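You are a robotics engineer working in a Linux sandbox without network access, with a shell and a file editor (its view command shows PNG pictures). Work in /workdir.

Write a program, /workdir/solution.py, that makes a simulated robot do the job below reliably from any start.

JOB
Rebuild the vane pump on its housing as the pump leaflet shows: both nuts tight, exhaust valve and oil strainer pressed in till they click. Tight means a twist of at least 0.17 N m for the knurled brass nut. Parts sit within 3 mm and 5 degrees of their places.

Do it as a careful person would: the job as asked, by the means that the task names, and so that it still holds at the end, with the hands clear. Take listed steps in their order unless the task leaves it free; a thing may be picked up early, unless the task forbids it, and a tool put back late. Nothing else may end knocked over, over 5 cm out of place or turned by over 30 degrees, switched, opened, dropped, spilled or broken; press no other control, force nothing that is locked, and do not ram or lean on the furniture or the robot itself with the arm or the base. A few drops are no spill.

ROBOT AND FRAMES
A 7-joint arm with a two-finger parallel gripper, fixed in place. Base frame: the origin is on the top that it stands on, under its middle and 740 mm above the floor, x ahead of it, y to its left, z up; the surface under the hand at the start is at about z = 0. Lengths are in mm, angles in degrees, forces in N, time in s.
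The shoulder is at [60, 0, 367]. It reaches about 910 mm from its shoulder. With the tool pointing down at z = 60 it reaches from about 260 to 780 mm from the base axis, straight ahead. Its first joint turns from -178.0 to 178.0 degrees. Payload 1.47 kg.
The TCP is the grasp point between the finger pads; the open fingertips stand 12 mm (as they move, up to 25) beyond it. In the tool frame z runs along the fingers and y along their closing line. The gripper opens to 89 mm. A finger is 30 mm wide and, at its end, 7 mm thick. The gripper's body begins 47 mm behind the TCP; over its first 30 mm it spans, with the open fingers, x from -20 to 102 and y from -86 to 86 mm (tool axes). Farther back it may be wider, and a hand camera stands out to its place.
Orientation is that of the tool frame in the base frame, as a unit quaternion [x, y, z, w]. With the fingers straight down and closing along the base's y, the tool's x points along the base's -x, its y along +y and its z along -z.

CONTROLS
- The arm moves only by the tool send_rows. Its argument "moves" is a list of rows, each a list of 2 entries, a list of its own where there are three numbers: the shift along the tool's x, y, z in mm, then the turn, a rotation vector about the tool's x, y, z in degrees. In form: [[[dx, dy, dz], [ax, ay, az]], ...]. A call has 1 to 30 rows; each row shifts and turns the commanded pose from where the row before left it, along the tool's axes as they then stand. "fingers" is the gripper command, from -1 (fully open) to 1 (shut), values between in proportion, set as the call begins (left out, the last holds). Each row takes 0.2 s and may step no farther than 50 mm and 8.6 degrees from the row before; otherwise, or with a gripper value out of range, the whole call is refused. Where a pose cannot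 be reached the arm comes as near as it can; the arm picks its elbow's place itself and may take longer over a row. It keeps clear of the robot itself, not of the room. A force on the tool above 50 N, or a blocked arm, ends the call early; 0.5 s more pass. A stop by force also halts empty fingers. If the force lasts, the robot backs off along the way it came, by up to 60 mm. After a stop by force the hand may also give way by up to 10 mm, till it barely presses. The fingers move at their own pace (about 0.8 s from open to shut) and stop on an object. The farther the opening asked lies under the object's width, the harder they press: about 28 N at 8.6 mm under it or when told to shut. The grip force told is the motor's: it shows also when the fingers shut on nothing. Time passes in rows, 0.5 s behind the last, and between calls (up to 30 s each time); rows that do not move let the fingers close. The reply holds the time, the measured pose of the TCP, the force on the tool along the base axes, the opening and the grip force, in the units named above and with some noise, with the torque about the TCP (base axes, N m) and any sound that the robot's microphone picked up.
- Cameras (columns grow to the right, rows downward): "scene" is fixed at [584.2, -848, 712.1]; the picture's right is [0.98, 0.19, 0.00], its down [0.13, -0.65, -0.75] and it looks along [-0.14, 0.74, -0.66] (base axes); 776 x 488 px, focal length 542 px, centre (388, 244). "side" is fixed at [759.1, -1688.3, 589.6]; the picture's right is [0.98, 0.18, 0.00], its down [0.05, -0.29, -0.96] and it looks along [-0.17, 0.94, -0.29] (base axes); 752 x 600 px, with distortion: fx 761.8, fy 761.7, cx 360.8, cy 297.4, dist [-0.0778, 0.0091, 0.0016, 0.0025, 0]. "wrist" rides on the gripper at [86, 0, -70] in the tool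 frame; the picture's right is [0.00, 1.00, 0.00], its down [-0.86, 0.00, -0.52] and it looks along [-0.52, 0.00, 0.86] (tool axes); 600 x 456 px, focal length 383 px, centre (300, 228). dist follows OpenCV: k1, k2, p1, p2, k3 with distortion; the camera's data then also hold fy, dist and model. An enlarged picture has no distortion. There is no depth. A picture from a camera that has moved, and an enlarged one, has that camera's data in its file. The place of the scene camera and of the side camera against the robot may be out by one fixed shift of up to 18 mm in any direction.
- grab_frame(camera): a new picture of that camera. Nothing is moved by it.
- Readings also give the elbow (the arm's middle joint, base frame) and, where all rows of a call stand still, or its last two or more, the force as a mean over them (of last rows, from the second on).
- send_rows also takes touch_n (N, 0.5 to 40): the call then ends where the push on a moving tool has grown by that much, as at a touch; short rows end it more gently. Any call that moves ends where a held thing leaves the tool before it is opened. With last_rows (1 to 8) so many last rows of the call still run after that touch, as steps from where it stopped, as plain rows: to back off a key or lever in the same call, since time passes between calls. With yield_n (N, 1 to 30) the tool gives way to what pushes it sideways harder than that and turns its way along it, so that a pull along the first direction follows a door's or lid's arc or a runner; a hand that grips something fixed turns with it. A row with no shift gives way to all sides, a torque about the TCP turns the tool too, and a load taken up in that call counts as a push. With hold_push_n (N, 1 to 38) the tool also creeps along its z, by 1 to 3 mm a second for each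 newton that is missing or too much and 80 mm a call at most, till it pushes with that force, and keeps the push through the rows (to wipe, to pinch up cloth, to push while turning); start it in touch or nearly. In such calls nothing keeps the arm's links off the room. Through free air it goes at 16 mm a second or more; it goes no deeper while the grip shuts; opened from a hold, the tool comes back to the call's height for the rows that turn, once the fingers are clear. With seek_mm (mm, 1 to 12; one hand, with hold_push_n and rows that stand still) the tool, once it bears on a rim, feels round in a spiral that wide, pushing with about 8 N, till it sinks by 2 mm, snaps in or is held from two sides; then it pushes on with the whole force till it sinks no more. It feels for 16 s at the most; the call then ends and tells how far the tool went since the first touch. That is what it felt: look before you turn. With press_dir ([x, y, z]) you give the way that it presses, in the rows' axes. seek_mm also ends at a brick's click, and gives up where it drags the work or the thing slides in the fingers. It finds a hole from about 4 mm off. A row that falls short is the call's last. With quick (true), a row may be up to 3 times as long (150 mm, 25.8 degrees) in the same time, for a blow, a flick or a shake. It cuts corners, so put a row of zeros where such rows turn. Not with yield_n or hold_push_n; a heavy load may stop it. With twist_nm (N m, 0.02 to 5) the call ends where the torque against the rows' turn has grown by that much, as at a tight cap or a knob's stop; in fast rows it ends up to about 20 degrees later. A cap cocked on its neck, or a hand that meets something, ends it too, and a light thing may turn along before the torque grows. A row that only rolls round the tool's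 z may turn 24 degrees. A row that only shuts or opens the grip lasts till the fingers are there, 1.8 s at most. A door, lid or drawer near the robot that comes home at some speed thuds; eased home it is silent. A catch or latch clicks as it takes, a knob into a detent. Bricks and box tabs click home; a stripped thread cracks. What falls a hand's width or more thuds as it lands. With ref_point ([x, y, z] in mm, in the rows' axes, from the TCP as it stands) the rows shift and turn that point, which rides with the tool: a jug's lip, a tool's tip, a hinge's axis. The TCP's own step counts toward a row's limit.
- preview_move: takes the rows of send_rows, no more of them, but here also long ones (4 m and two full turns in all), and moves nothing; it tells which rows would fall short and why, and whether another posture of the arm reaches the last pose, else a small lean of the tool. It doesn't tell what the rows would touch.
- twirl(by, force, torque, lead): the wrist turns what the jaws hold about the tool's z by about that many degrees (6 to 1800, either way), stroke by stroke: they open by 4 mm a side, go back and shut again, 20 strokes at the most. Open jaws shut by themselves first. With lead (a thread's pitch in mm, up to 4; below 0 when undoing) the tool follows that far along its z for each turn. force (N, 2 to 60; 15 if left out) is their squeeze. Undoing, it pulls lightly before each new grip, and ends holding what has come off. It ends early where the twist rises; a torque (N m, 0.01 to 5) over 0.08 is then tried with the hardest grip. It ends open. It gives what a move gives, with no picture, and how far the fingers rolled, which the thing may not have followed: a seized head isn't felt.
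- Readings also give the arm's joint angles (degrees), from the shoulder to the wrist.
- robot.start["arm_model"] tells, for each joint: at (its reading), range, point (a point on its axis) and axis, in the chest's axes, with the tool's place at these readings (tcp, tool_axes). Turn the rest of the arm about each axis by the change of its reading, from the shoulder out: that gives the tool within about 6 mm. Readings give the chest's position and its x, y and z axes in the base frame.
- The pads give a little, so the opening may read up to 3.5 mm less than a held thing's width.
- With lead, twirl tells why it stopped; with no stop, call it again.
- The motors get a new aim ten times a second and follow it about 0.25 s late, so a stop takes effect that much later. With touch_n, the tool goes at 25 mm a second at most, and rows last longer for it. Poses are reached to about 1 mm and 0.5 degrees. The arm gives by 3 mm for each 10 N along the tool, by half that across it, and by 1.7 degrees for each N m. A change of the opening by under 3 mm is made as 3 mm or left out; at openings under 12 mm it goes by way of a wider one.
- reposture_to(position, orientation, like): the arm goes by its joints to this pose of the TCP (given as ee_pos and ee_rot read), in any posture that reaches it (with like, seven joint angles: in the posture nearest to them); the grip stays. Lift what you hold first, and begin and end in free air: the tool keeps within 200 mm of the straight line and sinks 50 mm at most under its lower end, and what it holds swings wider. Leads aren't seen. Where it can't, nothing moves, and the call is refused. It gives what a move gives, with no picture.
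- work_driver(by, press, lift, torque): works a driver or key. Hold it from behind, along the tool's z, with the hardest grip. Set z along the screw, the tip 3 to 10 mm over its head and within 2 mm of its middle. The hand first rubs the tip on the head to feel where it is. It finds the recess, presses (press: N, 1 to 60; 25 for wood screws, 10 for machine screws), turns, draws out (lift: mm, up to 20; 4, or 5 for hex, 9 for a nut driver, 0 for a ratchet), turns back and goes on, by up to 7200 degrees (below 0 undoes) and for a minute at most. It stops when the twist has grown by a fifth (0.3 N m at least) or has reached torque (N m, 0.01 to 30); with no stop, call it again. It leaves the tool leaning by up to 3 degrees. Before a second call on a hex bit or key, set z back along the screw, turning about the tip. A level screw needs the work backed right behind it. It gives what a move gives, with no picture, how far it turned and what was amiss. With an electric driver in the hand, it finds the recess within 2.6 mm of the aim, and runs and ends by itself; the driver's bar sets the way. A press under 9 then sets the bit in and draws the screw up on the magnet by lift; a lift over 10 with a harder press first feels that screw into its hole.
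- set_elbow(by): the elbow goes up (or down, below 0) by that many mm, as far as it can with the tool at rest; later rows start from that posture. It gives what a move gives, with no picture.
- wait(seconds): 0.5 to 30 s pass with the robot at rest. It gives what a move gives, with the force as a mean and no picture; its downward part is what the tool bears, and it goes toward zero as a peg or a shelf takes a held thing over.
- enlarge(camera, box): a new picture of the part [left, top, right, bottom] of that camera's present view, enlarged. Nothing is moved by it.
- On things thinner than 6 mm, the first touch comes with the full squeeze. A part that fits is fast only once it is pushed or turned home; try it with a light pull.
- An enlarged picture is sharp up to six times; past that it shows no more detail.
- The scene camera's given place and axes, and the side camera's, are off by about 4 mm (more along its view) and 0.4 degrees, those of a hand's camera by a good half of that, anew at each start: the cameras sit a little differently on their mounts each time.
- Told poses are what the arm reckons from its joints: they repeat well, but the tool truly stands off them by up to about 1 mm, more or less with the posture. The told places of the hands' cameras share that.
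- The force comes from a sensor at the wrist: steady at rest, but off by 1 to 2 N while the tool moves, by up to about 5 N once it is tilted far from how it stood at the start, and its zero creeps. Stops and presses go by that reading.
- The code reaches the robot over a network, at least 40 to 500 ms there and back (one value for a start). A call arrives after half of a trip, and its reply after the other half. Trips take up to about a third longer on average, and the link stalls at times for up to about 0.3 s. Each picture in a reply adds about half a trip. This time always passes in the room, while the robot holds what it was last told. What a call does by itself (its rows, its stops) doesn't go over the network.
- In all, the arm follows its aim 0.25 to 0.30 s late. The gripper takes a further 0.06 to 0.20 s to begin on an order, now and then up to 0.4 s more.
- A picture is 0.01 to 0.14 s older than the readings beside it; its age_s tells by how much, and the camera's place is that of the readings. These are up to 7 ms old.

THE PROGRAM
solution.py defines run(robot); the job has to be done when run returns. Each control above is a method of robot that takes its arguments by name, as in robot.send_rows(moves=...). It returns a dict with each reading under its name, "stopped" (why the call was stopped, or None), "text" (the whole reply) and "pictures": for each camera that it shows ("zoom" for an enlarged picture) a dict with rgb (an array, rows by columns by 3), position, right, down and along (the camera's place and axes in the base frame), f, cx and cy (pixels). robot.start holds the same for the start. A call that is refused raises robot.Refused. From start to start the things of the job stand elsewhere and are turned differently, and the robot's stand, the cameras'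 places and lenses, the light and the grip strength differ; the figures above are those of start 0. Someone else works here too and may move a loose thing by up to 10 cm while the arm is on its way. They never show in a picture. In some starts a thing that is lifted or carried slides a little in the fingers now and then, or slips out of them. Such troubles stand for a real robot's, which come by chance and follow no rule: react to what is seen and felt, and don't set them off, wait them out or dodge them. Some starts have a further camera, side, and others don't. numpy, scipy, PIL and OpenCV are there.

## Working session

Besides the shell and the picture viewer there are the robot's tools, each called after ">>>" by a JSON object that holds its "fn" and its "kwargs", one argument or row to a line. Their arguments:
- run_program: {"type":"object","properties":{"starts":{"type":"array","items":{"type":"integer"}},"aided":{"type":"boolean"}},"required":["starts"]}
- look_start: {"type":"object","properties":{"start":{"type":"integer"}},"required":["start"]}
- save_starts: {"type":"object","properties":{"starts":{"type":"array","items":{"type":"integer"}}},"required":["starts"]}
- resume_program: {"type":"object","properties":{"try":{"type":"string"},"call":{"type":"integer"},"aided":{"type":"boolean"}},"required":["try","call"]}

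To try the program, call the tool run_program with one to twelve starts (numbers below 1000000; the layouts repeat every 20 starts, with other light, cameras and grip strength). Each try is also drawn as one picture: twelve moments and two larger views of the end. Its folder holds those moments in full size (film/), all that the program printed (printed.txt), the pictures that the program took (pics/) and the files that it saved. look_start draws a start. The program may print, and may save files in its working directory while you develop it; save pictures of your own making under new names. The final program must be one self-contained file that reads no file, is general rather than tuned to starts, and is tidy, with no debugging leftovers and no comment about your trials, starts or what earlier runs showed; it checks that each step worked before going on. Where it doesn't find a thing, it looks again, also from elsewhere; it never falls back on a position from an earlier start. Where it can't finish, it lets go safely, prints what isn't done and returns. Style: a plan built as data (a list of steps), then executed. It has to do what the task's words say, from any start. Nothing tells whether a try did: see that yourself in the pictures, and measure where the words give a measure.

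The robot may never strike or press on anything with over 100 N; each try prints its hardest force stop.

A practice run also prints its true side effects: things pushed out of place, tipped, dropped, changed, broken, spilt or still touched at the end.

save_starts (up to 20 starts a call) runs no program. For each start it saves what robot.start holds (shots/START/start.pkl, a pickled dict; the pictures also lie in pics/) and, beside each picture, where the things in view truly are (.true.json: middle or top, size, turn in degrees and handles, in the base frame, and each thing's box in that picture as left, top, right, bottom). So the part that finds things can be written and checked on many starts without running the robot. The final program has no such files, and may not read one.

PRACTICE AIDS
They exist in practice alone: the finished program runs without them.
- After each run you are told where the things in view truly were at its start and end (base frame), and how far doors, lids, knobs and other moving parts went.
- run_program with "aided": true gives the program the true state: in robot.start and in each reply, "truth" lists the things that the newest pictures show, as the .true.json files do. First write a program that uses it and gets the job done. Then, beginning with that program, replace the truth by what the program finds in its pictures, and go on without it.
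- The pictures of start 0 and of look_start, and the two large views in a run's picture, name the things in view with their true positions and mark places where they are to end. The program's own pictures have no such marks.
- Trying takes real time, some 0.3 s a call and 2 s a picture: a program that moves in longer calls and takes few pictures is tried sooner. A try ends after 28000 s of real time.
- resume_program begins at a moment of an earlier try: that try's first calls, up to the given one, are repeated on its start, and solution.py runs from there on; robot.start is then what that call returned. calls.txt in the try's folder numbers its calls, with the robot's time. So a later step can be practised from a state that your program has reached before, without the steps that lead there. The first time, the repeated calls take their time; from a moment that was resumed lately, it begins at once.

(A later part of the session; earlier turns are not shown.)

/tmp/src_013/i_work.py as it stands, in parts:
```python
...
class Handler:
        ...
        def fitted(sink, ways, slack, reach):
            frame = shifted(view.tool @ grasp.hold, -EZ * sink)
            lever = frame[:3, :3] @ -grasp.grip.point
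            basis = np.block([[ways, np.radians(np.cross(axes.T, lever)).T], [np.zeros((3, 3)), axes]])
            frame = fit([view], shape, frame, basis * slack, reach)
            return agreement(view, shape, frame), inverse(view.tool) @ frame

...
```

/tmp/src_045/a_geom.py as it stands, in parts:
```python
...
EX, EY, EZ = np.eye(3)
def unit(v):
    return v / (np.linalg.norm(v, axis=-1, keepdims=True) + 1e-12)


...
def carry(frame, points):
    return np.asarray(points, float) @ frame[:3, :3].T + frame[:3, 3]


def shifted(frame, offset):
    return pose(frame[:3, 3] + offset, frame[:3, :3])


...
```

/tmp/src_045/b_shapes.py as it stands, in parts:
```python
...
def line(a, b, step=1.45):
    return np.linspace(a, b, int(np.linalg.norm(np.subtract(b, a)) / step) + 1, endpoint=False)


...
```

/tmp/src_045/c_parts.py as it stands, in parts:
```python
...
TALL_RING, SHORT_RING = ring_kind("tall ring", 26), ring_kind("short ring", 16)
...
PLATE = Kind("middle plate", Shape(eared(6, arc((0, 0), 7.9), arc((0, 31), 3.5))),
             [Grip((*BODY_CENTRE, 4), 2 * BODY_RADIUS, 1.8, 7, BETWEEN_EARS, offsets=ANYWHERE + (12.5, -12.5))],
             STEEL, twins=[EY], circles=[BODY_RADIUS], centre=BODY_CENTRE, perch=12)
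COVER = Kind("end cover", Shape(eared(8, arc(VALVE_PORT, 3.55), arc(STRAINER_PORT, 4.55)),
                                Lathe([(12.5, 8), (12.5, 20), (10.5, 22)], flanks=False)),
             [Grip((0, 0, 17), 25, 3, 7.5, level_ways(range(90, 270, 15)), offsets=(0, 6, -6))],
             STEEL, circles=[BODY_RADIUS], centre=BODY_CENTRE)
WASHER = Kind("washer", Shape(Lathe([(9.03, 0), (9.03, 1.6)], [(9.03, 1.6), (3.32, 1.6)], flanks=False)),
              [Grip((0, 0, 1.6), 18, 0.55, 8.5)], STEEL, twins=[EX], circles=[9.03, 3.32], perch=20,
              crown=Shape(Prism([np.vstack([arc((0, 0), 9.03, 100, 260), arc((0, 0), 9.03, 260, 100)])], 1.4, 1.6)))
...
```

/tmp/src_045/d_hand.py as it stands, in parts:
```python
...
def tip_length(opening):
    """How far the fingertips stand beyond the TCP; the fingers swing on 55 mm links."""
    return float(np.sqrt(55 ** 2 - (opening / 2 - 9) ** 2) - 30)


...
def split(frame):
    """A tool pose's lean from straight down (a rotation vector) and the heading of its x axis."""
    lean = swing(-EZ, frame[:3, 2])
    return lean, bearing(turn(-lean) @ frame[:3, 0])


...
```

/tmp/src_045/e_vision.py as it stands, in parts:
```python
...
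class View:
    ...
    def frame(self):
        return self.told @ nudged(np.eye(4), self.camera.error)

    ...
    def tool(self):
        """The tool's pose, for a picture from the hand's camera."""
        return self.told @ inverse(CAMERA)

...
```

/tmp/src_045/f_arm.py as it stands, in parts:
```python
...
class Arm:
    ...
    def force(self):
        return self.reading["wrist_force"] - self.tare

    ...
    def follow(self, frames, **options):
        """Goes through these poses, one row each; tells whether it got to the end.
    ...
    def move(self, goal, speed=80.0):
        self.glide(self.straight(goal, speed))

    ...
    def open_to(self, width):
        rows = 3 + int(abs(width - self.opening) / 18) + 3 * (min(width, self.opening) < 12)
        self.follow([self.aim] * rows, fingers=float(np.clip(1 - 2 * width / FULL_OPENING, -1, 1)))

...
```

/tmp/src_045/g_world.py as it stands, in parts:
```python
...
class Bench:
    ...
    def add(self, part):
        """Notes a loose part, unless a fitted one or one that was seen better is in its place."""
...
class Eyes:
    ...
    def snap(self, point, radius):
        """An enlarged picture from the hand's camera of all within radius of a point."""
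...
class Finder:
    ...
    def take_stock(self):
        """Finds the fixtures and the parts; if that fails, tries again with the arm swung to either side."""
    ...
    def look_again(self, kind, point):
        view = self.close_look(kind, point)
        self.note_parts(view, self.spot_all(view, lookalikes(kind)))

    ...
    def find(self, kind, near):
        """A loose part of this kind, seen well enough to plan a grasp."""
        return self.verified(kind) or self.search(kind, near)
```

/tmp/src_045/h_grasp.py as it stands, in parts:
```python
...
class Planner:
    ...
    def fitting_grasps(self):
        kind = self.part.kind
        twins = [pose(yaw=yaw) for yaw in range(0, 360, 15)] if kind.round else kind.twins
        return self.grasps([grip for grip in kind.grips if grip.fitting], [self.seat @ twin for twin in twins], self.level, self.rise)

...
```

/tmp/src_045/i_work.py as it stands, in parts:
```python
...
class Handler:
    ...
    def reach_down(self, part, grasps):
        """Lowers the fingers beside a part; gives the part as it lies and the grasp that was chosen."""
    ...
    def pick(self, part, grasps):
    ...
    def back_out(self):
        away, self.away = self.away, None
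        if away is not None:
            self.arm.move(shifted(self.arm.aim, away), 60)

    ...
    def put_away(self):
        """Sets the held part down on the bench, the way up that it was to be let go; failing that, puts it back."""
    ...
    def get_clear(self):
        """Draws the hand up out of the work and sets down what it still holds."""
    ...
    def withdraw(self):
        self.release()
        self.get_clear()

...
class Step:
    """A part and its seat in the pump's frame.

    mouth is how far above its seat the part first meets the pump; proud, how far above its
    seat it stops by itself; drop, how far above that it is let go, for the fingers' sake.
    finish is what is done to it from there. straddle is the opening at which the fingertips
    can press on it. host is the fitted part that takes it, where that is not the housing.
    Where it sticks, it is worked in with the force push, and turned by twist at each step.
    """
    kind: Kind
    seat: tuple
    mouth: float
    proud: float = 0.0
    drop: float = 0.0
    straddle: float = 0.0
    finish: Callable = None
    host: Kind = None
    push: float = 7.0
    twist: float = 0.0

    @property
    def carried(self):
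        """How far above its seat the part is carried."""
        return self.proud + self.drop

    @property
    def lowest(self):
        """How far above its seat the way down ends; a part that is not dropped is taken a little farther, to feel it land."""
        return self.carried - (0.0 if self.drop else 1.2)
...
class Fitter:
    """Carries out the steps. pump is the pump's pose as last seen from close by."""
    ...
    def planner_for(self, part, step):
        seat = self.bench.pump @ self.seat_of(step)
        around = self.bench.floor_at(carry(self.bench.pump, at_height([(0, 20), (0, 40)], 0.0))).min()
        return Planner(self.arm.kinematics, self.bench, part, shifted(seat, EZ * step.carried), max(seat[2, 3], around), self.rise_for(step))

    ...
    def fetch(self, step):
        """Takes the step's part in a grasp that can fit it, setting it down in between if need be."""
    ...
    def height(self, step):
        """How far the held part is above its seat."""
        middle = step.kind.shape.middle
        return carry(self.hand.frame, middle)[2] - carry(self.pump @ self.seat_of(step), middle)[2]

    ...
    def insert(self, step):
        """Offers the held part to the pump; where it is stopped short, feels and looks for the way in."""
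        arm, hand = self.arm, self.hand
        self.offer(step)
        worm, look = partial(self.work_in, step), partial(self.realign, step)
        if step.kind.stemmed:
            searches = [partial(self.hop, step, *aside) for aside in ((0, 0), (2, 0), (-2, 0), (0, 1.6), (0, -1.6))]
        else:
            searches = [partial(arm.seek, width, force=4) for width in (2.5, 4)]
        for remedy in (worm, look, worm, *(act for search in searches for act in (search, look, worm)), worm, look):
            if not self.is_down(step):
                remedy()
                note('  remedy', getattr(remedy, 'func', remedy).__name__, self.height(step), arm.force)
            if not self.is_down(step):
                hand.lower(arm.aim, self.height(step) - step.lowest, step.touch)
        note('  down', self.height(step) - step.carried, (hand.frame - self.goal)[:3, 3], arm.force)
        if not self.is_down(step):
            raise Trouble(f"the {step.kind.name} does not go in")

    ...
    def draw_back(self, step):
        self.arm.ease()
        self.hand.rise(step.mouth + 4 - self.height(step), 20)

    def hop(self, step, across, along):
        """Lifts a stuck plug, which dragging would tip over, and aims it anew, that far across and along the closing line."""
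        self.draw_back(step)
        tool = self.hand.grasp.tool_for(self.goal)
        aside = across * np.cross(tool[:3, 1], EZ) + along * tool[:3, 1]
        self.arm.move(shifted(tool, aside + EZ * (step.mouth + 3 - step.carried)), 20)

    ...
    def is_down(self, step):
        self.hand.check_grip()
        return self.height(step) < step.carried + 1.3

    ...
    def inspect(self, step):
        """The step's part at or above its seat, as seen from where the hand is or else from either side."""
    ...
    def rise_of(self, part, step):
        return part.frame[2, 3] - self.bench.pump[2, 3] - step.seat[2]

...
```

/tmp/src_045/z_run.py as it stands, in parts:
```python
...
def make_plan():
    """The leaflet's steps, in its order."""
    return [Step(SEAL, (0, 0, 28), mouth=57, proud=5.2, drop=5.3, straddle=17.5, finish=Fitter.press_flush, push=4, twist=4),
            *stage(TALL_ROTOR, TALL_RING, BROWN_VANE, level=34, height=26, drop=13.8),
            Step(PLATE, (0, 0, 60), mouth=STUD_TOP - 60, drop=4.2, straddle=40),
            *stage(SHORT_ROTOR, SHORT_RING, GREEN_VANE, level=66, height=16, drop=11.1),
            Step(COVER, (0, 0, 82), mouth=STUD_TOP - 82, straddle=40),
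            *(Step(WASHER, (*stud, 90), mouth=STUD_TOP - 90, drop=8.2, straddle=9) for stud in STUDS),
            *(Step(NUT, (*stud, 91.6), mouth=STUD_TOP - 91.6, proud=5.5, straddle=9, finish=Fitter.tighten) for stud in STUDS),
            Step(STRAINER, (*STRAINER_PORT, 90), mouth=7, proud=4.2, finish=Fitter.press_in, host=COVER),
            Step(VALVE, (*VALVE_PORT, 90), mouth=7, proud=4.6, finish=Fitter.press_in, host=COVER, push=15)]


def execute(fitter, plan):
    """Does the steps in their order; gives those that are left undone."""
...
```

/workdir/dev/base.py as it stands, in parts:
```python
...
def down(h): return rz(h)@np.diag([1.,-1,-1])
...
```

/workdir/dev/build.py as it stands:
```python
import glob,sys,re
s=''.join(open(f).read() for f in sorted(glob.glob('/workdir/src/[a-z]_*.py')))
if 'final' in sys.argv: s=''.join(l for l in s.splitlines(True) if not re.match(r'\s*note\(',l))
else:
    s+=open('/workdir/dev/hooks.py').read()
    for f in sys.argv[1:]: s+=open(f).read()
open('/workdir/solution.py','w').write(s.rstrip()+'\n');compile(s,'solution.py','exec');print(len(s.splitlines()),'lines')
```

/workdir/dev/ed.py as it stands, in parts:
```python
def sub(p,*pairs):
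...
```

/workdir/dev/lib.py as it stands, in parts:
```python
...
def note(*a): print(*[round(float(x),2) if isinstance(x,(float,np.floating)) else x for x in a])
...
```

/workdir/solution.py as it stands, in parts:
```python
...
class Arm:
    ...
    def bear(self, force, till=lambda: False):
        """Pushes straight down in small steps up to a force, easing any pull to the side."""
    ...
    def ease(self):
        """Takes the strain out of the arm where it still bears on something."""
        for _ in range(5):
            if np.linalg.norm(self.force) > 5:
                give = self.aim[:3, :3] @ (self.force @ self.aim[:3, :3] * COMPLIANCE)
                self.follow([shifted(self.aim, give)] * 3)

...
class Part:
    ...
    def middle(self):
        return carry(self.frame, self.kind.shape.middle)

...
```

```bash
cd /workdir; sed -n 173,176p src/c_parts.py; grep -n "tip_length" -A3 src/d_hand.py | head -12
cat > dev/washtest.py <<'E'
def _run(robot):
    full=make_plan();f=Fitter(robot,[s.kind for s in full]);f.finder.take_stock()
    step=[s for s in full if s.kind is WASHER][0];h=f.hand;a=f.arm;f.pump=f.bench.pump
    part=f.finder.find(WASHER,f.pump[:3,3])
    h.pick(part,f.planner_for(part,step).fitting_grasps());h.put_away();f.finder.fallen.add(WASHER)
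    def push(force):
        for _ in range(12):
            if a.force[2]>force: break
            a.follow([shifted(a.aim,-EZ*0.5)]*2)
    def attempt(name,act):
        part=f.finder.find(WASHER,h.spot)
        part,grasp=h.reach_down(part,f.planner_for(part,step).fitting_grasps())
        note('  down',name,a.tool[2,3]-tip_length(a.opening),a.force,a.opening,split(a.tool)[0],part.frame[2,3])
        act(grasp)
        note('  shut',name,a.tool[2,3]-tip_length(a.opening),a.force,a.opening,a.reading['grasp_force'])
        ok=15<a.opening<19.5
        if ok:
            low=a.aim;a.move(shifted(a.aim,EZ*30),25);note('  lifted',a.opening);f.eyes.snap(carry(a.tool,EZ*tip_length(a.opening)),25)
            ok=15<a.opening<19.5;a.move(shifted(low,EZ*2.5),25)
        else: a.move(shifted(a.aim,EZ*5),25)
        note('RESULT',name,ok)
        a.open_to(grasp.opening);h.back_out();f.finder.look_again(WASHER,h.spot)
    def plain(g): a.open_to(8)
    def pressed(n):
        def act(g): push(n);a.open_to(8)
        return act
    def soft(n):
        def act(g): push(n);a.open_to(16)
        return act
    def stepped(n):
        def act(g): a.open_to(22);push(n);a.open_to(15)
        return act
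    for name,act in (('plain',plain),('press4',pressed(4)),('press10',pressed(10)),('soft4',soft(4)),('stepped2',stepped(2)),('stepped8',stepped(8))):
        try: attempt(name,act)
        except (Trouble,robot.Refused) as t: note('TROUBLE',t);h.get_clear()
E
python3 dev/build.py dev/washtest.py
```

```text
WASHER = Kind("washer", Shape(Lathe([(9.03, 0), (9.03, 1.6)], [(9.03, 1.6), (3.32, 1.6)], flanks=False)),
              [Grip((0, 0, 1.6), 18, 0.55, 8.5)], STEEL, twins=[EX], circles=[9.03, 3.32], perch=20,
              crown=Shape(Prism([np.vstack([arc((0, 0), 9.03, 100, 260), arc((0, 0), 9.03, 260, 100)])], 1.4, 1.6)))
NUT = Kind("knurled nut", Shape(Lathe([(7, 0), (7, 4.99), (12.5, 5), (12.5, 15)], [(12.5, 15), (3.32, 15)])),
8:def tip_length(opening):
9-    """How far the fingertips stand beyond the TCP; the fingers swing on 55 mm links."""
10-    return float(np.sqrt(55 ** 2 - (opening / 2 - 9) ** 2) - 30)
11-
--
17:        tip, pad = tip_length(opening), opening / 2
18-        finger = [(-15, 15, pad, pad + 7, tip - 20, tip), (-15.5, 15.5, pad, pad + 14, tip - 42, tip - 17),
19-                  (-20, 20, pad, pad + 27, tip - 75, tip - 36), (-9, 9, pad, 56 + 0.68 * pad, -60 - 0.62 * pad, tip - 52)]
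20-        body = [(-21, 21, -54, 54, -95, -47), (-17, 17, -53, 53, -150, -95), (-30, 30, -40, 40, -150, -58),
2646 lines
```

>>> {"fn": "run_program", "kwargs": {
  "starts": [165,162]
}}

```text
start 165: the program ran to its end; ended at 402 s after 227 calls; force stops 0; side effects: none; picture: runs/046_start165/film.png
truly, at the start (base frame, mm): orange shaft seal middle [489.0, -218.0, 23.0], turned -48.0 degrees; tall slotted rotor middle [223.0, 220.0, 13.0], turned -134.0 degrees; tall stator ring middle [223.0, -2.0, 13.0], turned -157.0 degrees; tall brown vane middle [522.0, -168.0, 25.0], turned 42.0 degrees; tall brown vane middle [549.0, -198.0, 25.0], turned 42.0 degrees; short slotted rotor middle [299.0, -144.0, 8.0], turned -116.0 degrees; short stator ring middle [385.0, 70.0, 8.0], turned 38.0 degrees; short green vane middle [509.0, 25.0, 8.0], turned -69.0 degrees; short green vane middle [414.0, -9.0, 16.0], turned 114.0 degrees; flat middle plate middle [735.0, -220.0, 15.0], turned -45.0 degrees; black end cover middle [627.0, -127.0, 11.0], turned -49.0 degrees; small steel washer middle [537.0, -270.0, 21.0], turned -48.0 degrees; small steel washer middle [577.0, -314.0, 21.0], turned -48.0 degrees; knurled brass nut middle [440.0, -296.0, 8.0], turned -53.0 degrees; knurled brass nut middle [521.0, -33.0, 8.0], turned -62.0 degrees; red exhaust valve middle [845.0, -71.0, 8.0], turned -179.0 degrees
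truly, at the end (base frame, mm): orange shaft seal middle [489.0, -217.0, 23.0], turned -48.0 degrees; tall slotted rotor middle [223.0, 220.0, 13.0], turned -134.0 degrees; tall stator ring middle [223.0, -2.0, 13.0], turned -157.0 degrees; tall brown vane middle [521.0, -168.0, 25.0], turned 42.0 degrees; tall brown vane middle [548.0, -198.0, 25.0], turned 42.0 degrees; short slotted rotor middle [299.0, -144.0, 8.0], turned -116.0 degrees; short stator ring middle [385.0, 70.0, 8.0], turned 38.0 degrees; short green vane middle [509.0, 25.0, 8.0], turned -69.0 degrees; flat middle plate middle [735.0, -220.0, 15.0], turned -45.0 degrees; black end cover middle [627.0, -127.0, 11.0], turned -49.0 degrees; small steel washer middle [431.0, -379.0, 1.0], turned -30.0 degrees; small steel washer middle [576.0, -314.0, 21.0], turned -53.0 degrees; knurled brass nut middle [440.0, -296.0, 8.0], turned -53.0 degrees; knurled brass nut middle [521.0, -33.0, 8.0], turned -62.0 degrees; red exhaust valve middle [845.0, -71.0, 8.0], turned -179.0 degrees; white oil strainer middle [758.0, -347.0, 9.0], turned 108.0 degrees

start 162: the program ran to its end; ended at 376 s after 210 calls; force stops 0; side effects: none; picture: runs/046_start162/film.png
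truly, at the start (base frame, mm): orange shaft seal middle [570.0, 192.0, 23.0], turned -3.0 degrees; tall slotted rotor middle [323.0, 130.0, 13.0], turned 101.0 degrees; tall stator ring middle [258.0, 229.0, 13.0], turned -12.0 degrees; tall brown vane middle [558.0, 251.0, 25.0], turned 87.0 degrees; tall brown vane middle [598.0, 249.0, 25.0], turned 87.0 degrees; short slotted rotor middle [63.0, 382.0, 8.0], turned -87.0 degrees; short stator ring middle [235.0, 346.0, 8.0], turned 10.0 degrees; short green vane middle [837.0, 198.0, 8.0], turned 145.0 degrees; short green vane middle [480.0, 146.0, 8.0], turned -135.0 degrees; flat middle plate middle [720.0, 406.0, 15.0], turned -5.0 degrees; black end cover middle [572.0, 368.0, 11.0], turned 12.0 degrees; small steel washer middle [640.0, 189.0, 21.0], turned -3.0 degrees; small steel washer middle [700.0, 186.0, 21.0], turned -3.0 degrees; knurled brass nut middle [132.0, 245.0, 8.0], turned 172.0 degrees; knurled brass nut middle [123.0, 383.0, 8.0], turned 96.0 degrees; red exhaust valve middle [438.0, 71.0, 8.0], turned -98.0 degrees
truly, at the end (base frame, mm): orange shaft seal middle [570.0, 192.0, 23.0], turned -3.0 degrees; tall slotted rotor middle [323.0, 130.0, 13.0], turned 101.0 degrees; tall stator ring middle [258.0, 229.0, 13.0], turned -12.0 degrees; tall brown vane middle [558.0, 251.0, 25.0], turned 87.0 degrees; tall brown vane middle [598.0, 249.0, 25.0], turned 87.0 degrees; short slotted rotor middle [63.0, 382.0, 8.0], turned -87.0 degrees; short stator ring middle [235.0, 346.0, 8.0], turned 10.0 degrees; short green vane middle [837.0, 198.0, 8.0], turned 145.0 degrees; short green vane middle [480.0, 146.0, 8.0], turned -135.0 degrees; flat middle plate middle [720.0, 406.0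, 15.0], turned -5.0 degrees; black end cover middle [572.0, 368.0, 11.0], turned 12.0 degrees; small steel washer middle [582.0, 93.0, 1.0], turned 33.0 degrees; small steel washer middle [701.0, 185.0, 21.0], turned -8.0 degrees; knurled brass nut middle [132.0, 245.0, 8.0], turned 172.0 degrees; knurled brass nut middle [123.0, 383.0, 8.0], turned 96.0 degrees; red exhaust valve middle [438.0, 71.0, 8.0], turned -98.0 degrees
```

```bash
cd /workdir; cp /tmp/solution_045.py solution.py; for s in 165 162; do echo == $s; grep -E "  down|  shut|lifted|RESULT|TROUBLE|  >" runs/046_start$s/log.txt | cut -c1-170; done; grep -m9 alight runs/046_start165/log.txt
```

```text
== 165
[99 222s]   down plain 13.55 [-0.1 -0.4  0.3] 27.5 [ 0.08 -0.05  0.  ] 20.02
[100 225s]   shut plain 13.45 [-0.1 -0.3  0.4] 16.3 23.0
[101 227s]   lifted 16.3
[103 230s] RESULT plain True
[119 251s]   down press4 0.3 [-0.7  0.8  2.4] 27.5 [ 0.14 -0.05  0.  ] 0.03
[122 255s]   shut press4 1.95 [0.3 0.1 6.3] 7.5 0.6
[123 257s] RESULT press4 False
[136 278s]   down press10 13.39 [ 0.  -0.2  0. ] 27.5 [-0.01  0.22  0.  ] 20.01
[149 293s]   shut press10 12.19 [ 1.  -1.   6.9] 16.3 27.6
[150 296s]   lifted 16.3
[152 298s] RESULT press10 True
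[167 319s]   down soft4 0.29 [-0.3  0.6  2.7] 27.5 [ 0.15 -0.04  0.  ] 0.03
[170 322s]   shut soft4 1.1 [-1.3  1.3  6.6] 16.0 0.7
[171 325s]   lifted 15.6
[173 327s] RESULT soft4 True
[186 347s]   down stepped2 12.99 [ 0.1  0.  -0. ] 27.5 [ 0.15 -0.02  0.  ] 20.02
[191 353s]   shut stepped2 12.09 [-0.7 -0.2  2.7] 16.3 16.1
[192 356s]   lifted 16.3
[194 358s] RESULT stepped2 True
[211 380s]   down stepped8 0.21 [-0.6  0.6  2.5] 27.9 [ 0.02  0.   -0.  ] 0.03
[219 391s]   shut stepped8 1.1 [-1.   0.8  9.6] 15.6 0.0
[220 393s]   lifted 15.6
[222 396s] RESULT stepped8 True
== 162
[77 164s]   down plain 13.36 [-0.2 -0.3 -0.2] 27.7 [-0.09  0.12  0.  ] 20.0
[78 167s]   shut plain 13.25 [ 0.  -0.3 -0.1] 16.5 22.8
[79 169s]   lifted 16.5
[81 172s] RESULT plain True
[98 200s]   down press4 -0.34 [-0.3 -0.1  0.9] 27.7 [ 0.18 -0.16  0.  ] 0.02
[103 212s]   shut press4 1.29 [-0.5 -0.1  6.8] 7.6 0.7
[104 214s] RESULT press4 False
[117 232s]   down press10 13.27 [ 0.  -0.1  0.4] 27.7 [ 0.02  0.13 -0.  ] 20.05
[130 250s]   shut press10 11.46 [-0.6 -0.4  6.5] 16.5 20.3
[131 252s]   lifted 16.5
[133 255s] RESULT press10 True
[152 283s]   down soft4 -0.19 [-0.8  0.1  2.4] 28.1 [ 0.05 -0.07  0.  ] 0.01
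[154 287s]   shut soft4 0.99 [-0.4  0.1  5. ] 15.5 0.1
[155 289s]   lifted 15.5
[157 292s] RESULT soft4 True
[170 311s]   down stepped2 12.97 [ 0.2 -0.2  0.4] 27.7 [-0.09 -0.08  0.  ] 20.03
[176 319s]   shut stepped2 11.56 [0.4 0.5 2.6] 16.5 15.7
[177 322s]   lifted 16.5
[179 324s] RESULT stepped2 True
[195 350s]   down stepped8 -0.3 [-0.9  0.1  2.5] 28.1 [ 0.01  0.27 -0.  ] 0.06
[204 368s]   shut stepped8 1.09 [-1.6 -0.3 10. ] 14.9 0.1
[205 370s] RESULT stepped8 False
[117 249s]     alight 25.1 [-0.2  0.1  0.4]
[118 250s]     alight 25.1 [-0.1  0.   0.2]
[119 251s]     alight 25.1 [-0.7  0.8  2.4]
[166 318s]     alight 25.19 [-0.2 -0.1  0.2]
[167 319s]     alight 25.09 [-0.3  0.6  2.7]
[209 378s]     alight 26.39 [-0.2  0.   0. ]
[210 380s]     alight 25.09 [-0.2  0.1  0. ]
[211 380s]     alight 24.99 [-0.6  0.6  2.5]
```

```bash
cd /workdir
cat > dev/washtest.py <<'E'
def _run(robot):
    full=make_plan();f=Fitter(robot,[s.kind for s in full]);f.finder.take_stock()
    step=[s for s in full if s.kind is WASHER][0];h=f.hand;a=f.arm;f.pump=f.bench.pump
    part=f.finder.find(WASHER,f.pump[:3,3])
    h.pick(part,f.planner_for(part,step).fitting_grasps());h.put_away();f.finder.fallen.add(WASHER)
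    def attempt(force,ask):
        low=[p for p in f.bench.loose if p.kind is WASHER and p.middle[2]<6]
        if not low: f.finder.look_again(WASHER,h.spot);low=[p for p in f.bench.loose if p.kind is WASHER and p.middle[2]<6]
        part=low[0]
        part,grasp=h.reach_down(part,f.planner_for(part,step).fitting_grasps())
        free=a.tool
        if force>4: a.bear(force)
        z0=a.tool[2,3]-tip_length(a.opening);f0=a.force[2]
        a.open_to(ask);a.follow([a.aim]*3)
        s=(a.tool[2,3]-tip_length(a.opening),a.force[2],a.opening,a.reading['grasp_force'])
        a.ease();a.move(shifted(free,EZ*30),20)
        note('RESULT',force,ask,'down',z0,f0,'shut',*s,'lifted',a.opening,a.reading['grasp_force'])
        f.eyes.snap(carry(a.tool,EZ*tip_length(a.opening)),25)
        a.move(shifted(free,EZ*2.5),25)
        a.open_to(grasp.opening);h.back_out();f.finder.look_again(WASHER,h.spot)
    for args in ((3,17.4),(3,16.9),(12,17.4),(12,16.8),(25,17.2),(25,16.2),(25,8),(36,14)):
        try: attempt(*args)
        except (Trouble,robot.Refused,IndexError) as t: note('TROUBLE',t);h.get_clear()
E
python3 dev/build.py dev/washtest.py
```

```text
2634 lines
```

>>> {"fn": "run_program", "kwargs": {
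  "starts": [165,162]
}}

```text
start 165: the program ran to its end; ended at 335 s after 186 calls; force stops 1, the hardest at 50 N; side effects: none; picture: runs/047_start165/film.png
truly, at the start (base frame, mm): orange shaft seal middle [489.0, -218.0, 23.0], turned -48.0 degrees; tall slotted rotor middle [223.0, 220.0, 13.0], turned -134.0 degrees; tall stator ring middle [223.0, -2.0, 13.0], turned -157.0 degrees; tall brown vane middle [522.0, -168.0, 25.0], turned 42.0 degrees; tall brown vane middle [549.0, -198.0, 25.0], turned 42.0 degrees; short slotted rotor middle [299.0, -144.0, 8.0], turned -116.0 degrees; short stator ring middle [385.0, 70.0, 8.0], turned 38.0 degrees; short green vane middle [509.0, 25.0, 8.0], turned -69.0 degrees; short green vane middle [414.0, -9.0, 16.0], turned 114.0 degrees; flat middle plate middle [735.0, -220.0, 15.0], turned -45.0 degrees; black end cover middle [627.0, -127.0, 11.0], turned -49.0 degrees; small steel washer middle [537.0, -270.0, 21.0], turned -48.0 degrees; small steel washer middle [577.0, -314.0, 21.0], turned -48.0 degrees; knurled brass nut middle [440.0, -296.0, 8.0], turned -53.0 degrees; knurled brass nut middle [521.0, -33.0, 8.0], turned -62.0 degrees; red exhaust valve middle [845.0, -71.0, 8.0], turned -179.0 degrees
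truly, at the end (base frame, mm): orange shaft seal middle [489.0, -218.0, 23.0], turned -48.0 degrees; tall slotted rotor middle [223.0, 220.0, 13.0], turned -134.0 degrees; tall stator ring middle [223.0, -2.0, 13.0], turned -157.0 degrees; tall brown vane middle [522.0, -168.0, 25.0], turned 42.0 degrees; tall brown vane middle [549.0, -198.0, 25.0], turned 42.0 degrees; short slotted rotor middle [299.0, -144.0, 8.0], turned -116.0 degrees; short stator ring middle [385.0, 70.0, 8.0], turned 38.0 degrees; short green vane middle [509.0, 25.0, 8.0], turned -69.0 degrees; flat middle plate middle [735.0, -220.0, 15.0], turned -45.0 degrees; black end cover middle [627.0, -127.0, 11.0], turned -49.0 degrees; small steel washer middle [399.0, -320.0, 1.0], turned -32.0 degrees; small steel washer middle [577.0, -314.0, 21.0], turned -48.0 degrees; knurled brass nut middle [440.0, -296.0, 8.0], turned -53.0 degrees; knurled brass nut middle [521.0, -33.0, 8.0], turned -62.0 degrees; red exhaust valve middle [845.0, -71.0, 8.0], turned -179.0 degrees; white oil strainer middle [758.0, -347.0, 9.0], turned 108.0 degrees

start 162: the program ran to its end; ended at 425 s after 254 calls; force stops 0; side effects: none; picture: runs/047_start162/film.png
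truly, at the start (base frame, mm): orange shaft seal middle [570.0, 192.0, 23.0], turned -3.0 degrees; tall slotted rotor middle [323.0, 130.0, 13.0], turned 101.0 degrees; tall stator ring middle [258.0, 229.0, 13.0], turned -12.0 degrees; tall brown vane middle [558.0, 251.0, 25.0], turned 87.0 degrees; tall brown vane middle [598.0, 249.0, 25.0], turned 87.0 degrees; short slotted rotor middle [63.0, 382.0, 8.0], turned -87.0 degrees; short stator ring middle [235.0, 346.0, 8.0], turned 10.0 degrees; short green vane middle [837.0, 198.0, 8.0], turned 145.0 degrees; short green vane middle [480.0, 146.0, 8.0], turned -135.0 degrees; flat middle plate middle [720.0, 406.0, 15.0], turned -5.0 degrees; black end cover middle [572.0, 368.0, 11.0], turned 12.0 degrees; small steel washer middle [640.0, 189.0, 21.0], turned -3.0 degrees; small steel washer middle [700.0, 186.0, 21.0], turned -3.0 degrees; knurled brass nut middle [132.0, 245.0, 8.0], turned 172.0 degrees; knurled brass nut middle [123.0, 383.0, 8.0], turned 96.0 degrees; red exhaust valve middle [438.0, 71.0, 8.0], turned -98.0 degrees
truly, at the end (base frame, mm): orange shaft seal middle [570.0, 192.0, 23.0], turned -3.0 degrees; tall slotted rotor middle [323.0, 130.0, 13.0], turned 101.0 degrees; tall stator ring middle [258.0, 229.0, 13.0], turned -12.0 degrees; tall brown vane middle [558.0, 251.0, 25.0], turned 87.0 degrees; tall brown vane middle [598.0, 249.0, 25.0], turned 87.0 degrees; short slotted rotor middle [63.0, 382.0, 8.0], turned -87.0 degrees; short stator ring middle [235.0, 346.0, 8.0], turned 10.0 degrees; short green vane middle [837.0, 198.0, 8.0], turned 145.0 degrees; short green vane middle [480.0, 146.0, 8.0], turned -135.0 degrees; flat middle plate middle [720.0, 406.0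, 15.0], turned -5.0 degrees; black end cover middle [572.0, 368.0, 11.0], turned 12.0 degrees; small steel washer middle [640.0, 189.0, 21.0], turned -3.0 degrees; small steel washer middle [567.0, 99.0, 1.0], turned 21.0 degrees; knurled brass nut middle [132.0, 245.0, 8.0], turned 172.0 degrees; knurled brass nut middle [123.0, 383.0, 8.0], turned 96.0 degrees; red exhaust valve middle [438.0, 71.0, 8.0], turned -98.0 degrees
```

```bash
cd /workdir; cp /tmp/solution_045.py solution.py; for s in 165 162; do echo == $s; grep -E "RESULT|TROUBLE|  >" runs/047_start$s/log.txt | cut -c1-170; done
```

```text
== 165
[107 238s] RESULT 3 17.4 down 0.32 1.2 shut 0.31 0.7 17.7 0.1 lifted 17.7 0.0
[124 261s] RESULT 3 16.9 down 0.26 1.3 shut 0.76 2.2 16.7 0.7 lifted 16.3 0.0
[143 286s]   > send_rows stopped in row 1: the force on the tool passed its limit at 50 N (the readings are from after the stop); the commanded pose is now the measured o
[145 290s] RESULT 12 17.4 down 0.32 9.8 shut 1.77 3.4 13.3 0.1 lifted 17.7 0.1
[167 320s] RESULT 12 16.8 down 0.33 10.4 shut 0.06 9.2 16.3 0.0 lifted 16.3 0.1
[177 330s] TROUBLE list index out of range
[180 332s] TROUBLE list index out of range
[183 333s] TROUBLE list index out of range
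[186 335s] TROUBLE list index out of range
== 162
[80 164s] RESULT 3 17.4 down -0.23 1.3 shut -0.24 2.8 17.5 0.1 lifted 17.5 0.0
[99 191s] RESULT 3 16.9 down -0.21 2.5 shut 0.27 3.6 16.8 0.2 lifted 16.8 0.0
[121 224s] RESULT 12 17.4 down -0.33 9.7 shut 0.64 10.2 17.2 0.1 lifted 16.8 0.1
[142 253s]   > send_rows stopped in row 3: the held thing left the tool; the commanded pose is now the measured one
[142 253s] TROUBLE the arm stopped short (stopped in row 3: the held thing left the tool; the commanded pose is now the measured one)
[168 291s]   > send_rows stopped in row 3: the held thing left the tool; the commanded pose is now the measured one
[168 291s] TROUBLE the arm stopped short (stopped in row 3: the held thing left the tool; the commanded pose is now the measured one)
[189 322s]   > send_rows stopped in row 1: the held thing left the tool; the commanded pose is now the measured one
[191 326s] RESULT 25 16.2 down -0.17 23.1 shut 0.88 3.8 15.2 0.1 lifted 15.2 0.0
[215 363s]   > send_rows stopped in row 3: the held thing left the tool; the commanded pose is now the measured one
[216 366s] RESULT 25 8 down -0.55 23.1 shut 1.31 24.5 5.3 4.2 lifted 7.9 0.0
[246 412s]   > send_rows stopped in row 3: the held thing left the tool; the commanded pose is now the measured one
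[247 415s] RESULT 36 14 down -0.47 34.1 shut 0.93 37.3 12.5 8.6 lifted 14.5 0.0
```

```bash
cd /workdir
python3 - <<'E'
import glob,re
for f in sorted(glob.glob('runs/0[23]*/log.txt')):
    t=open(f).read()
    for S in t.split('===== ')[1:]:
        name=S.split('\n')[0][:14]
        big='passed its limit' in S
        rem=[l.split()[3][:4]+' '+l.split()[4] for l in S.split('\n') if ' remedy ' in l]
        if f>='runs/025' and (big or (name.startswith('washer') and rem)):
            print(f[5:17],name,'50N' if big else '',*rem[:9])
E
grep -h "washer" runs/0[34]*/printed.txt | sort | uniq -c
```

```text
025_start39/ washer  work 17.28
025_start42/ washer  work 16.92
025_start46/ washer  work 17.14
025_start47/ washer  work 19.26 meas 18.29
025_start52/ washer  work 17.3
025_start53/ washer  work 17.3
025_start53/ washer  work 17.01
025_start57/ washer  work 17.14
025_start57/ washer  work 17.91
026_start58/ washer  work 17.55
026_start60/ washer  work 17.89
026_start60/ washer  work 16.81
026_start61/ washer  work 17.21
026_start63/ washer  work 17.84
026_start65/ washer  work 16.94
026_start65/ washer  work 16.57
026_start68/ washer  work 17.61
026_start68/ washer  work 17.91
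026_start69/ washer  work 17.73
026_start69/ washer  work 17.43
026_start70/ washer  work 16.99
026_start70/ washer  work 16.34
026_start74/ washer  work 19.79 meas 19.7
026_start76/ washer  work 17.54
026_start77/ washer  work 17.19
026_start77/ washer  work 17.07
039_start129 washer  work 17.21
039_start130 washer  work 17.3
039_start130 washer  work 17.02
039_start136 washer  work 17.25
039_start136 washer  work 17.28
039_start139 washer  work 17.61
039_start139 washer  work 17.3
039_start140 washer  work 15.16
039_start140 washer  work 17.52
039_start141 washer  work 17.58
039_start141 washer  work 16.66
039_start142 washer  work 17.23
039_start142 washer  work 17.37
039_start143 washer  work 17.22
039_start144 washer  work 20.26 real 20.14 work 17.64
039_start144 washer  work 17.04
039_start145 washer  work 17.14
039_start146 washer  work 17.12
039_start146 washer  work 17.76
039_start146 exhaust valve 50N work 7.24 real 7.76 work 6.03 seek 7.29 real 7.88 work 6.14 seek 6.2 real 5.9
039_start147 washer  work 17.59
039_start147 washer  work 17.33
      1 Giving up: the washer could not be fitted.
      1 Not done: middle plate, short rotor, short ring, green vane, green vane, end cover, washer, washer, knurled nut, knurled nut, oil strainer, exhaust valve.
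      1 Not done: washer, knurled nut, knurled nut, oil strainer, exhaust valve.
     11 Trying again: the fingers did not close on the washer as they should.
      1 Trying again: the washer does not go in.
```

```bash
cd /workdir; python3 - <<'E'
exec(open('/workdir/dev/ed.py').read())
sub('i_work.py',
("""    seat it stops by itself; drop, how far above that it is let go, for the fingers' sake.
    finish is what is done to it from there. straddle is the opening at which the fingertips
    can press on it. host is the fitted part that takes it, where that is not the housing.
    Where it sticks, it is worked in with the force push, and turned by twist at each step.
""","""    seat it stops by itself; drop, how far above that it is let go, for the fingers' sake;
    leeway, how much higher still will do, where it sticks on the way down.
    finish is what is done to it from there. straddle is the opening at which the fingertips
    can press on it. host is the fitted part that takes it, where that is not the housing.
    Where it sticks, it is worked in with the force push, and turned by twist at each step.
    A tippy part is one that would tip in the grip if it were dragged over the pump.
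"""),
("""    drop: float = 0.0
""","""    drop: float = 0.0
    leeway: float = 1.3
"""),
("""    twist: float = 0.0
""","""    twist: float = 0.0
    tippy: bool = False
"""),
("        if step.kind.stemmed:\n            searches","        if step.tippy:\n            searches"),
("Lifts a stuck plug, which dragging would tip over, and aims it anew, that far across and along the closing line.","Lifts a stuck part and aims it anew, that far across and along the closing line."),
("self.height(step) < step.carried + 1.3","self.height(step) < step.carried + step.leeway"))
sub('z_run.py',
("drop=8.2, straddle=9)","drop=8.2, leeway=7, straddle=9, tippy=True)"),
("proud=4.2, finish=Fitter.press_in, host=COVER)","proud=4.2, finish=Fitter.press_in, host=COVER, tippy=True)"),
("host=COVER, push=15)","host=COVER, push=15, tippy=True)"))
E
tail -1 runs/045_start163/calls.txt; python3 dev/tpic.py 045_start163 1255 1500
```

```text
733 1586.9 s send_rows
25
```

View /workdir/v/m.png

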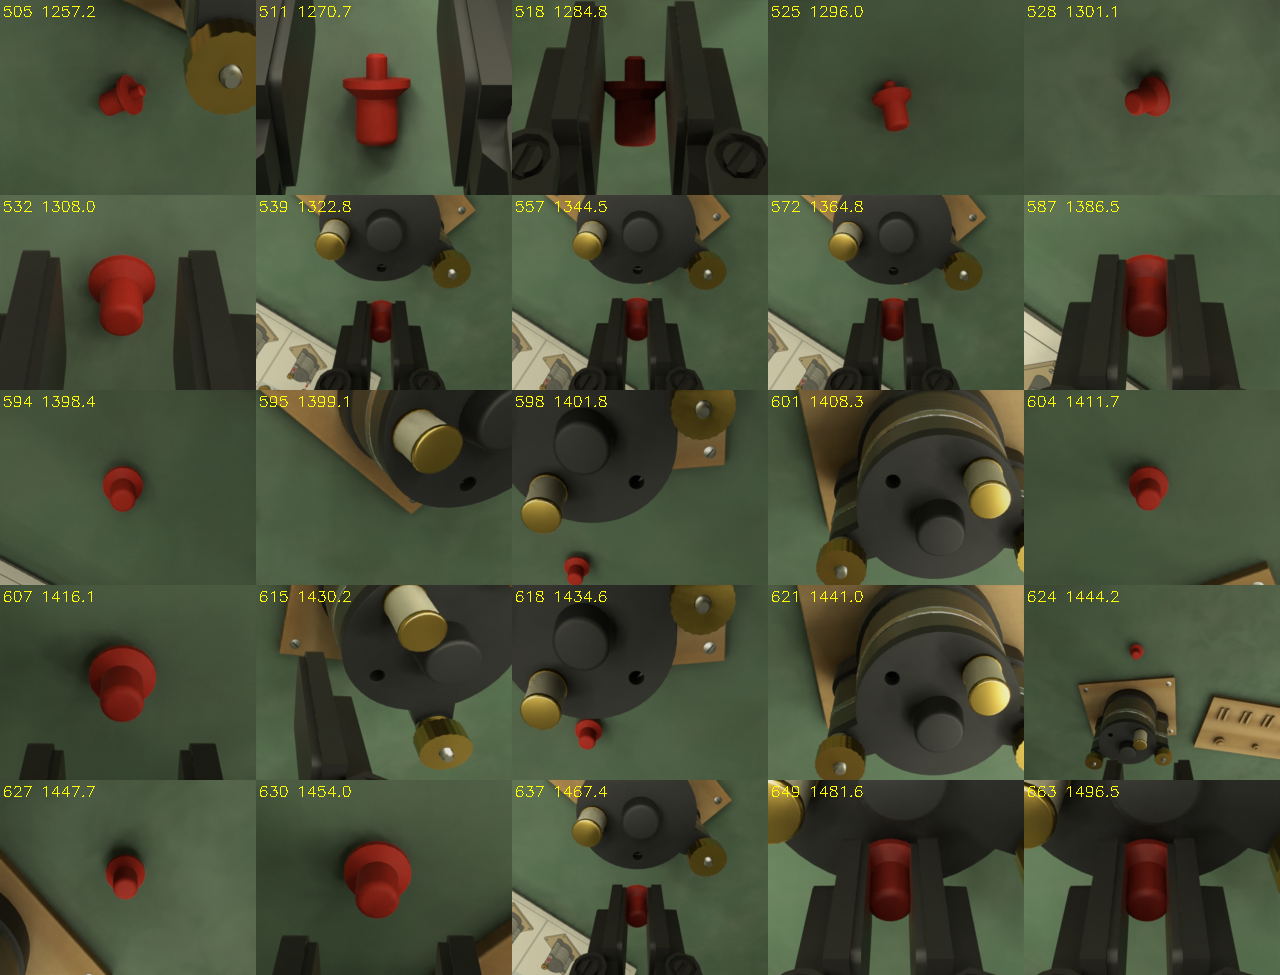

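```bash
cd /workdir; cat > dev/washtest2.py <<'E'
_mp=Fitter.measure_pump;BIAS=[np.zeros(2)]
def _mp2(self,view):
    _mp(self,view)
    y=unit(self.arm.aim[:3,1]*(1,1,0));x=np.cross(y,EZ)
    self.pump=shifted(self.pump,x*BIAS[0][0]+y*BIAS[0][1])
Fitter.measure_pump=_mp2
def _run(robot):
    full=make_plan();plan=[s for s in full if s.kind in (TALL_RING,PLATE,SHORT_RING,COVER,WASHER)]
    f=Fitter(robot,[s.kind for s in full])
    if execute(f,plan[:-2]): return
    h=f.hand
    for step,biases in zip(plan[-2:],TRIALS):
        h.get_clear();f.pump=f.bench.pump;h.spot=f.pump[:3,3];f.fetch(step)
        for i,b in enumerate(biases):
            try:
                if i: f.draw_back(step)
                note('TRIAL','%+.1f,%+.1f'%b,0,0);BIAS[0]=np.array(b)
                try: f.insert(step)
                finally: BIAS[0]=np.zeros(2);note('END',f.height(step) if h.grasp else 0)
                f.eyes.snap(h.frame[:3,3],22)
            except (Trouble,robot.Refused) as t: note('TROUBLE',t)
        h.withdraw();part=f.inspect(step);note('SEEN',part and f.rise_of(part,step))
        if part: f.bench.fitted.append(part)
TRIALS=(((-2,0),(0,1.3),(1.5,0)),((2,0),(0,-1.3),(-1.5,0)))
E
python3 dev/build.py dev/washtest2.py
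```

```text
2639 lines
```

>>> {"fn": "run_program", "kwargs": {
  "starts": [165,162,167]
}}

```text
start 165: the program ran to its end; ended at 609 s after 351 calls; force stops 0; side effects: none; picture: runs/048_start165/film.png
truly, at the start (base frame, mm): orange shaft seal middle [489.0, -218.0, 23.0], turned -48.0 degrees; tall slotted rotor middle [223.0, 220.0, 13.0], turned -134.0 degrees; tall stator ring middle [223.0, -2.0, 13.0], turned -157.0 degrees; tall brown vane middle [522.0, -168.0, 25.0], turned 42.0 degrees; tall brown vane middle [549.0, -198.0, 25.0], turned 42.0 degrees; short slotted rotor middle [299.0, -144.0, 8.0], turned -116.0 degrees; short stator ring middle [385.0, 70.0, 8.0], turned 38.0 degrees; short green vane middle [509.0, 25.0, 8.0], turned -69.0 degrees; short green vane middle [414.0, -9.0, 16.0], turned 114.0 degrees; flat middle plate middle [735.0, -220.0, 15.0], turned -45.0 degrees; black end cover middle [627.0, -127.0, 11.0], turned -49.0 degrees; small steel washer middle [537.0, -270.0, 21.0], turned -48.0 degrees; small steel washer middle [577.0, -314.0, 21.0], turned -48.0 degrees; knurled brass nut middle [440.0, -296.0, 8.0], turned -53.0 degrees; knurled brass nut middle [521.0, -33.0, 8.0], turned -62.0 degrees; red exhaust valve middle [845.0, -71.0, 8.0], turned -179.0 degrees
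truly, at the end (base frame, mm): orange shaft seal middle [489.0, -218.0, 23.0], turned -48.0 degrees; tall slotted rotor middle [223.0, 220.0, 13.0], turned -134.0 degrees; tall stator ring middle [434.0, -75.0, 47.0], turned -45.0 degrees; tall brown vane middle [522.0, -168.0, 25.0], turned 42.0 degrees; tall brown vane middle [549.0, -198.0, 25.0], turned 42.0 degrees; short slotted rotor middle [299.0, -144.0, 8.0], turned -116.0 degrees; short stator ring middle [433.0, -75.0, 74.0], turned -45.0 degrees; short green vane middle [509.0, 25.0, 8.0], turned -69.0 degrees; flat middle plate middle [434.0, -75.0, 63.0], turned -45.0 degrees; black end cover middle [434.0, -75.0, 93.0], turned -45.0 degrees; small steel washer middle [385.0, -53.0, 91.0], turned -37.0 degrees; small steel washer middle [457.0, -123.0, 91.0], turned -31.0 degrees; knurled brass nut middle [440.0, -296.0, 8.0], turned -53.0 degrees; knurled brass nut middle [521.0, -33.0, 8.0], turned -62.0 degrees; red exhaust valve middle [845.0, -71.0, 8.0], turned -179.0 degrees; white oil strainer middle [758.0, -347.0, 9.0], turned 108.0 degrees

start 162: the program ran to its end; ended at 456 s after 250 calls; force stops 0; side effects: none; picture: runs/048_start162/film.png
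truly, at the start (base frame, mm): orange shaft seal middle [570.0, 192.0, 23.0], turned -3.0 degrees; tall slotted rotor middle [323.0, 130.0, 13.0], turned 101.0 degrees; tall stator ring middle [258.0, 229.0, 13.0], turned -12.0 degrees; tall brown vane middle [558.0, 251.0, 25.0], turned 87.0 degrees; tall brown vane middle [598.0, 249.0, 25.0], turned 87.0 degrees; short slotted rotor middle [63.0, 382.0, 8.0], turned -87.0 degrees; short stator ring middle [235.0, 346.0, 8.0], turned 10.0 degrees; short green vane middle [837.0, 198.0, 8.0], turned 145.0 degrees; short green vane middle [480.0, 146.0, 8.0], turned -135.0 degrees; flat middle plate middle [720.0, 406.0, 15.0], turned -5.0 degrees; black end cover middle [572.0, 368.0, 11.0], turned 12.0 degrees; small steel washer middle [640.0, 189.0, 21.0], turned -3.0 degrees; small steel washer middle [700.0, 186.0, 21.0], turned -3.0 degrees; knurled brass nut middle [132.0, 245.0, 8.0], turned 172.0 degrees; knurled brass nut middle [123.0, 383.0, 8.0], turned 96.0 degrees; red exhaust valve middle [438.0, 71.0, 8.0], turned -98.0 degrees
truly, at the end (base frame, mm): orange shaft seal middle [570.0, 192.0, 23.0], turned -3.0 degrees; tall slotted rotor middle [323.0, 130.0, 13.0], turned 101.0 degrees; tall stator ring middle [410.0, 254.0, 47.0], turned 0.0 degrees; tall brown vane middle [558.0, 251.0, 25.0], turned 87.0 degrees; tall brown vane middle [598.0, 249.0, 25.0], turned 87.0 degrees; short slotted rotor middle [63.0, 382.0, 8.0], turned -87.0 degrees; short stator ring middle [410.0, 254.0, 74.0], turned 0.0 degrees; short green vane middle [837.0, 198.0, 8.0], turned 145.0 degrees; short green vane middle [480.0, 146.0, 8.0], turned -135.0 degrees; flat middle plate middle [410.0, 254.0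, 63.0], turned 0.0 degrees; black end cover middle [409.0, 254.0, 93.0], turned 0.0 degrees; small steel washer middle [360.0, 235.0, 91.0], turned 20.0 degrees; small steel washer middle [460.0, 236.0, 91.0], turned 9.0 degrees; knurled brass nut middle [132.0, 245.0, 8.0], turned 172.0 degrees; knurled brass nut middle [123.0, 383.0, 8.0], turned 96.0 degrees; red exhaust valve middle [438.0, 71.0, 8.0], turned -98.0 degrees

start 167: the program ran to its end; ended at 519 s after 289 calls; force stops 0; side effects: none; picture: runs/048_start167/film.png
truly, at the start (base frame, mm): orange shaft seal middle [141.0, -580.0, 23.0], turned -103.0 degrees; tall slotted rotor middle [45.0, -272.0, 13.0], turned 51.0 degrees; tall stator ring middle [240.0, -233.0, 13.0], turned 178.0 degrees; tall brown vane middle [201.0, -578.0, 25.0], turned -13.0 degrees; tall brown vane middle [191.0, -617.0, 25.0], turned -13.0 degrees; short slotted rotor middle [312.0, -111.0, 8.0], turned -83.0 degrees; short stator ring middle [468.0, -103.0, 8.0], turned -105.0 degrees; short green vane middle [321.0, -321.0, 8.0], turned 143.0 degrees; short green vane middle [334.0, -636.0, 8.0], turned 32.0 degrees; flat middle plate middle [320.0, -759.0, 15.0], turned -76.0 degrees; black end cover middle [308.0, -512.0, 11.0], turned 81.0 degrees; small steel washer middle [125.0, -648.0, 21.0], turned -103.0 degrees; small steel washer middle [111.0, -706.0, 21.0], turned -103.0 degrees; knurled brass nut middle [102.0, -364.0, 8.0], turned -121.0 degrees; knurled brass nut middle [84.0, -422.0, 8.0], turned -110.0 degrees; red exhaust valve middle [468.0, -697.0, 8.0], turned -110.0 degrees
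truly, at the end (base frame, mm): orange shaft seal middle [141.0, -580.0, 23.0], turned -103.0 degrees; tall slotted rotor middle [45.0, -272.0, 13.0], turned 51.0 degrees; tall stator ring middle [204.0, -411.0, 47.0], turned -90.0 degrees; tall brown vane middle [201.0, -578.0, 25.0], turned -13.0 degrees; tall brown vane middle [191.0, -617.0, 25.0], turned -13.0 degrees; short slotted rotor middle [312.0, -111.0, 8.0], turned -83.0 degrees; short stator ring middle [204.0, -410.0, 74.0], turned -90.0 degrees; short green vane middle [321.0, -321.0, 8.0], turned 143.0 degrees; short green vane middle [334.0, -636.0, 8.0], turned 32.0 degrees; flat middle plate middle [203.0, -410.0, 63.0], turned -90.0 degrees; black end cover middle [204.0, -410.0, 93.0], turned -90.0 degrees; small steel washer middle [186.0, -360.0, 91.0], turned -99.0 degrees; small steel washer middle [186.0, -460.0, 91.0], turned -103.0 degrees; knurled brass nut middle [102.0, -364.0, 8.0], turned -121.0 degrees; knurled brass nut middle [84.0, -422.0, 8.0], turned -110.0 degrees; red exhaust valve middle [468.0, -697.0, 8.0], turned -110.0 degrees
```

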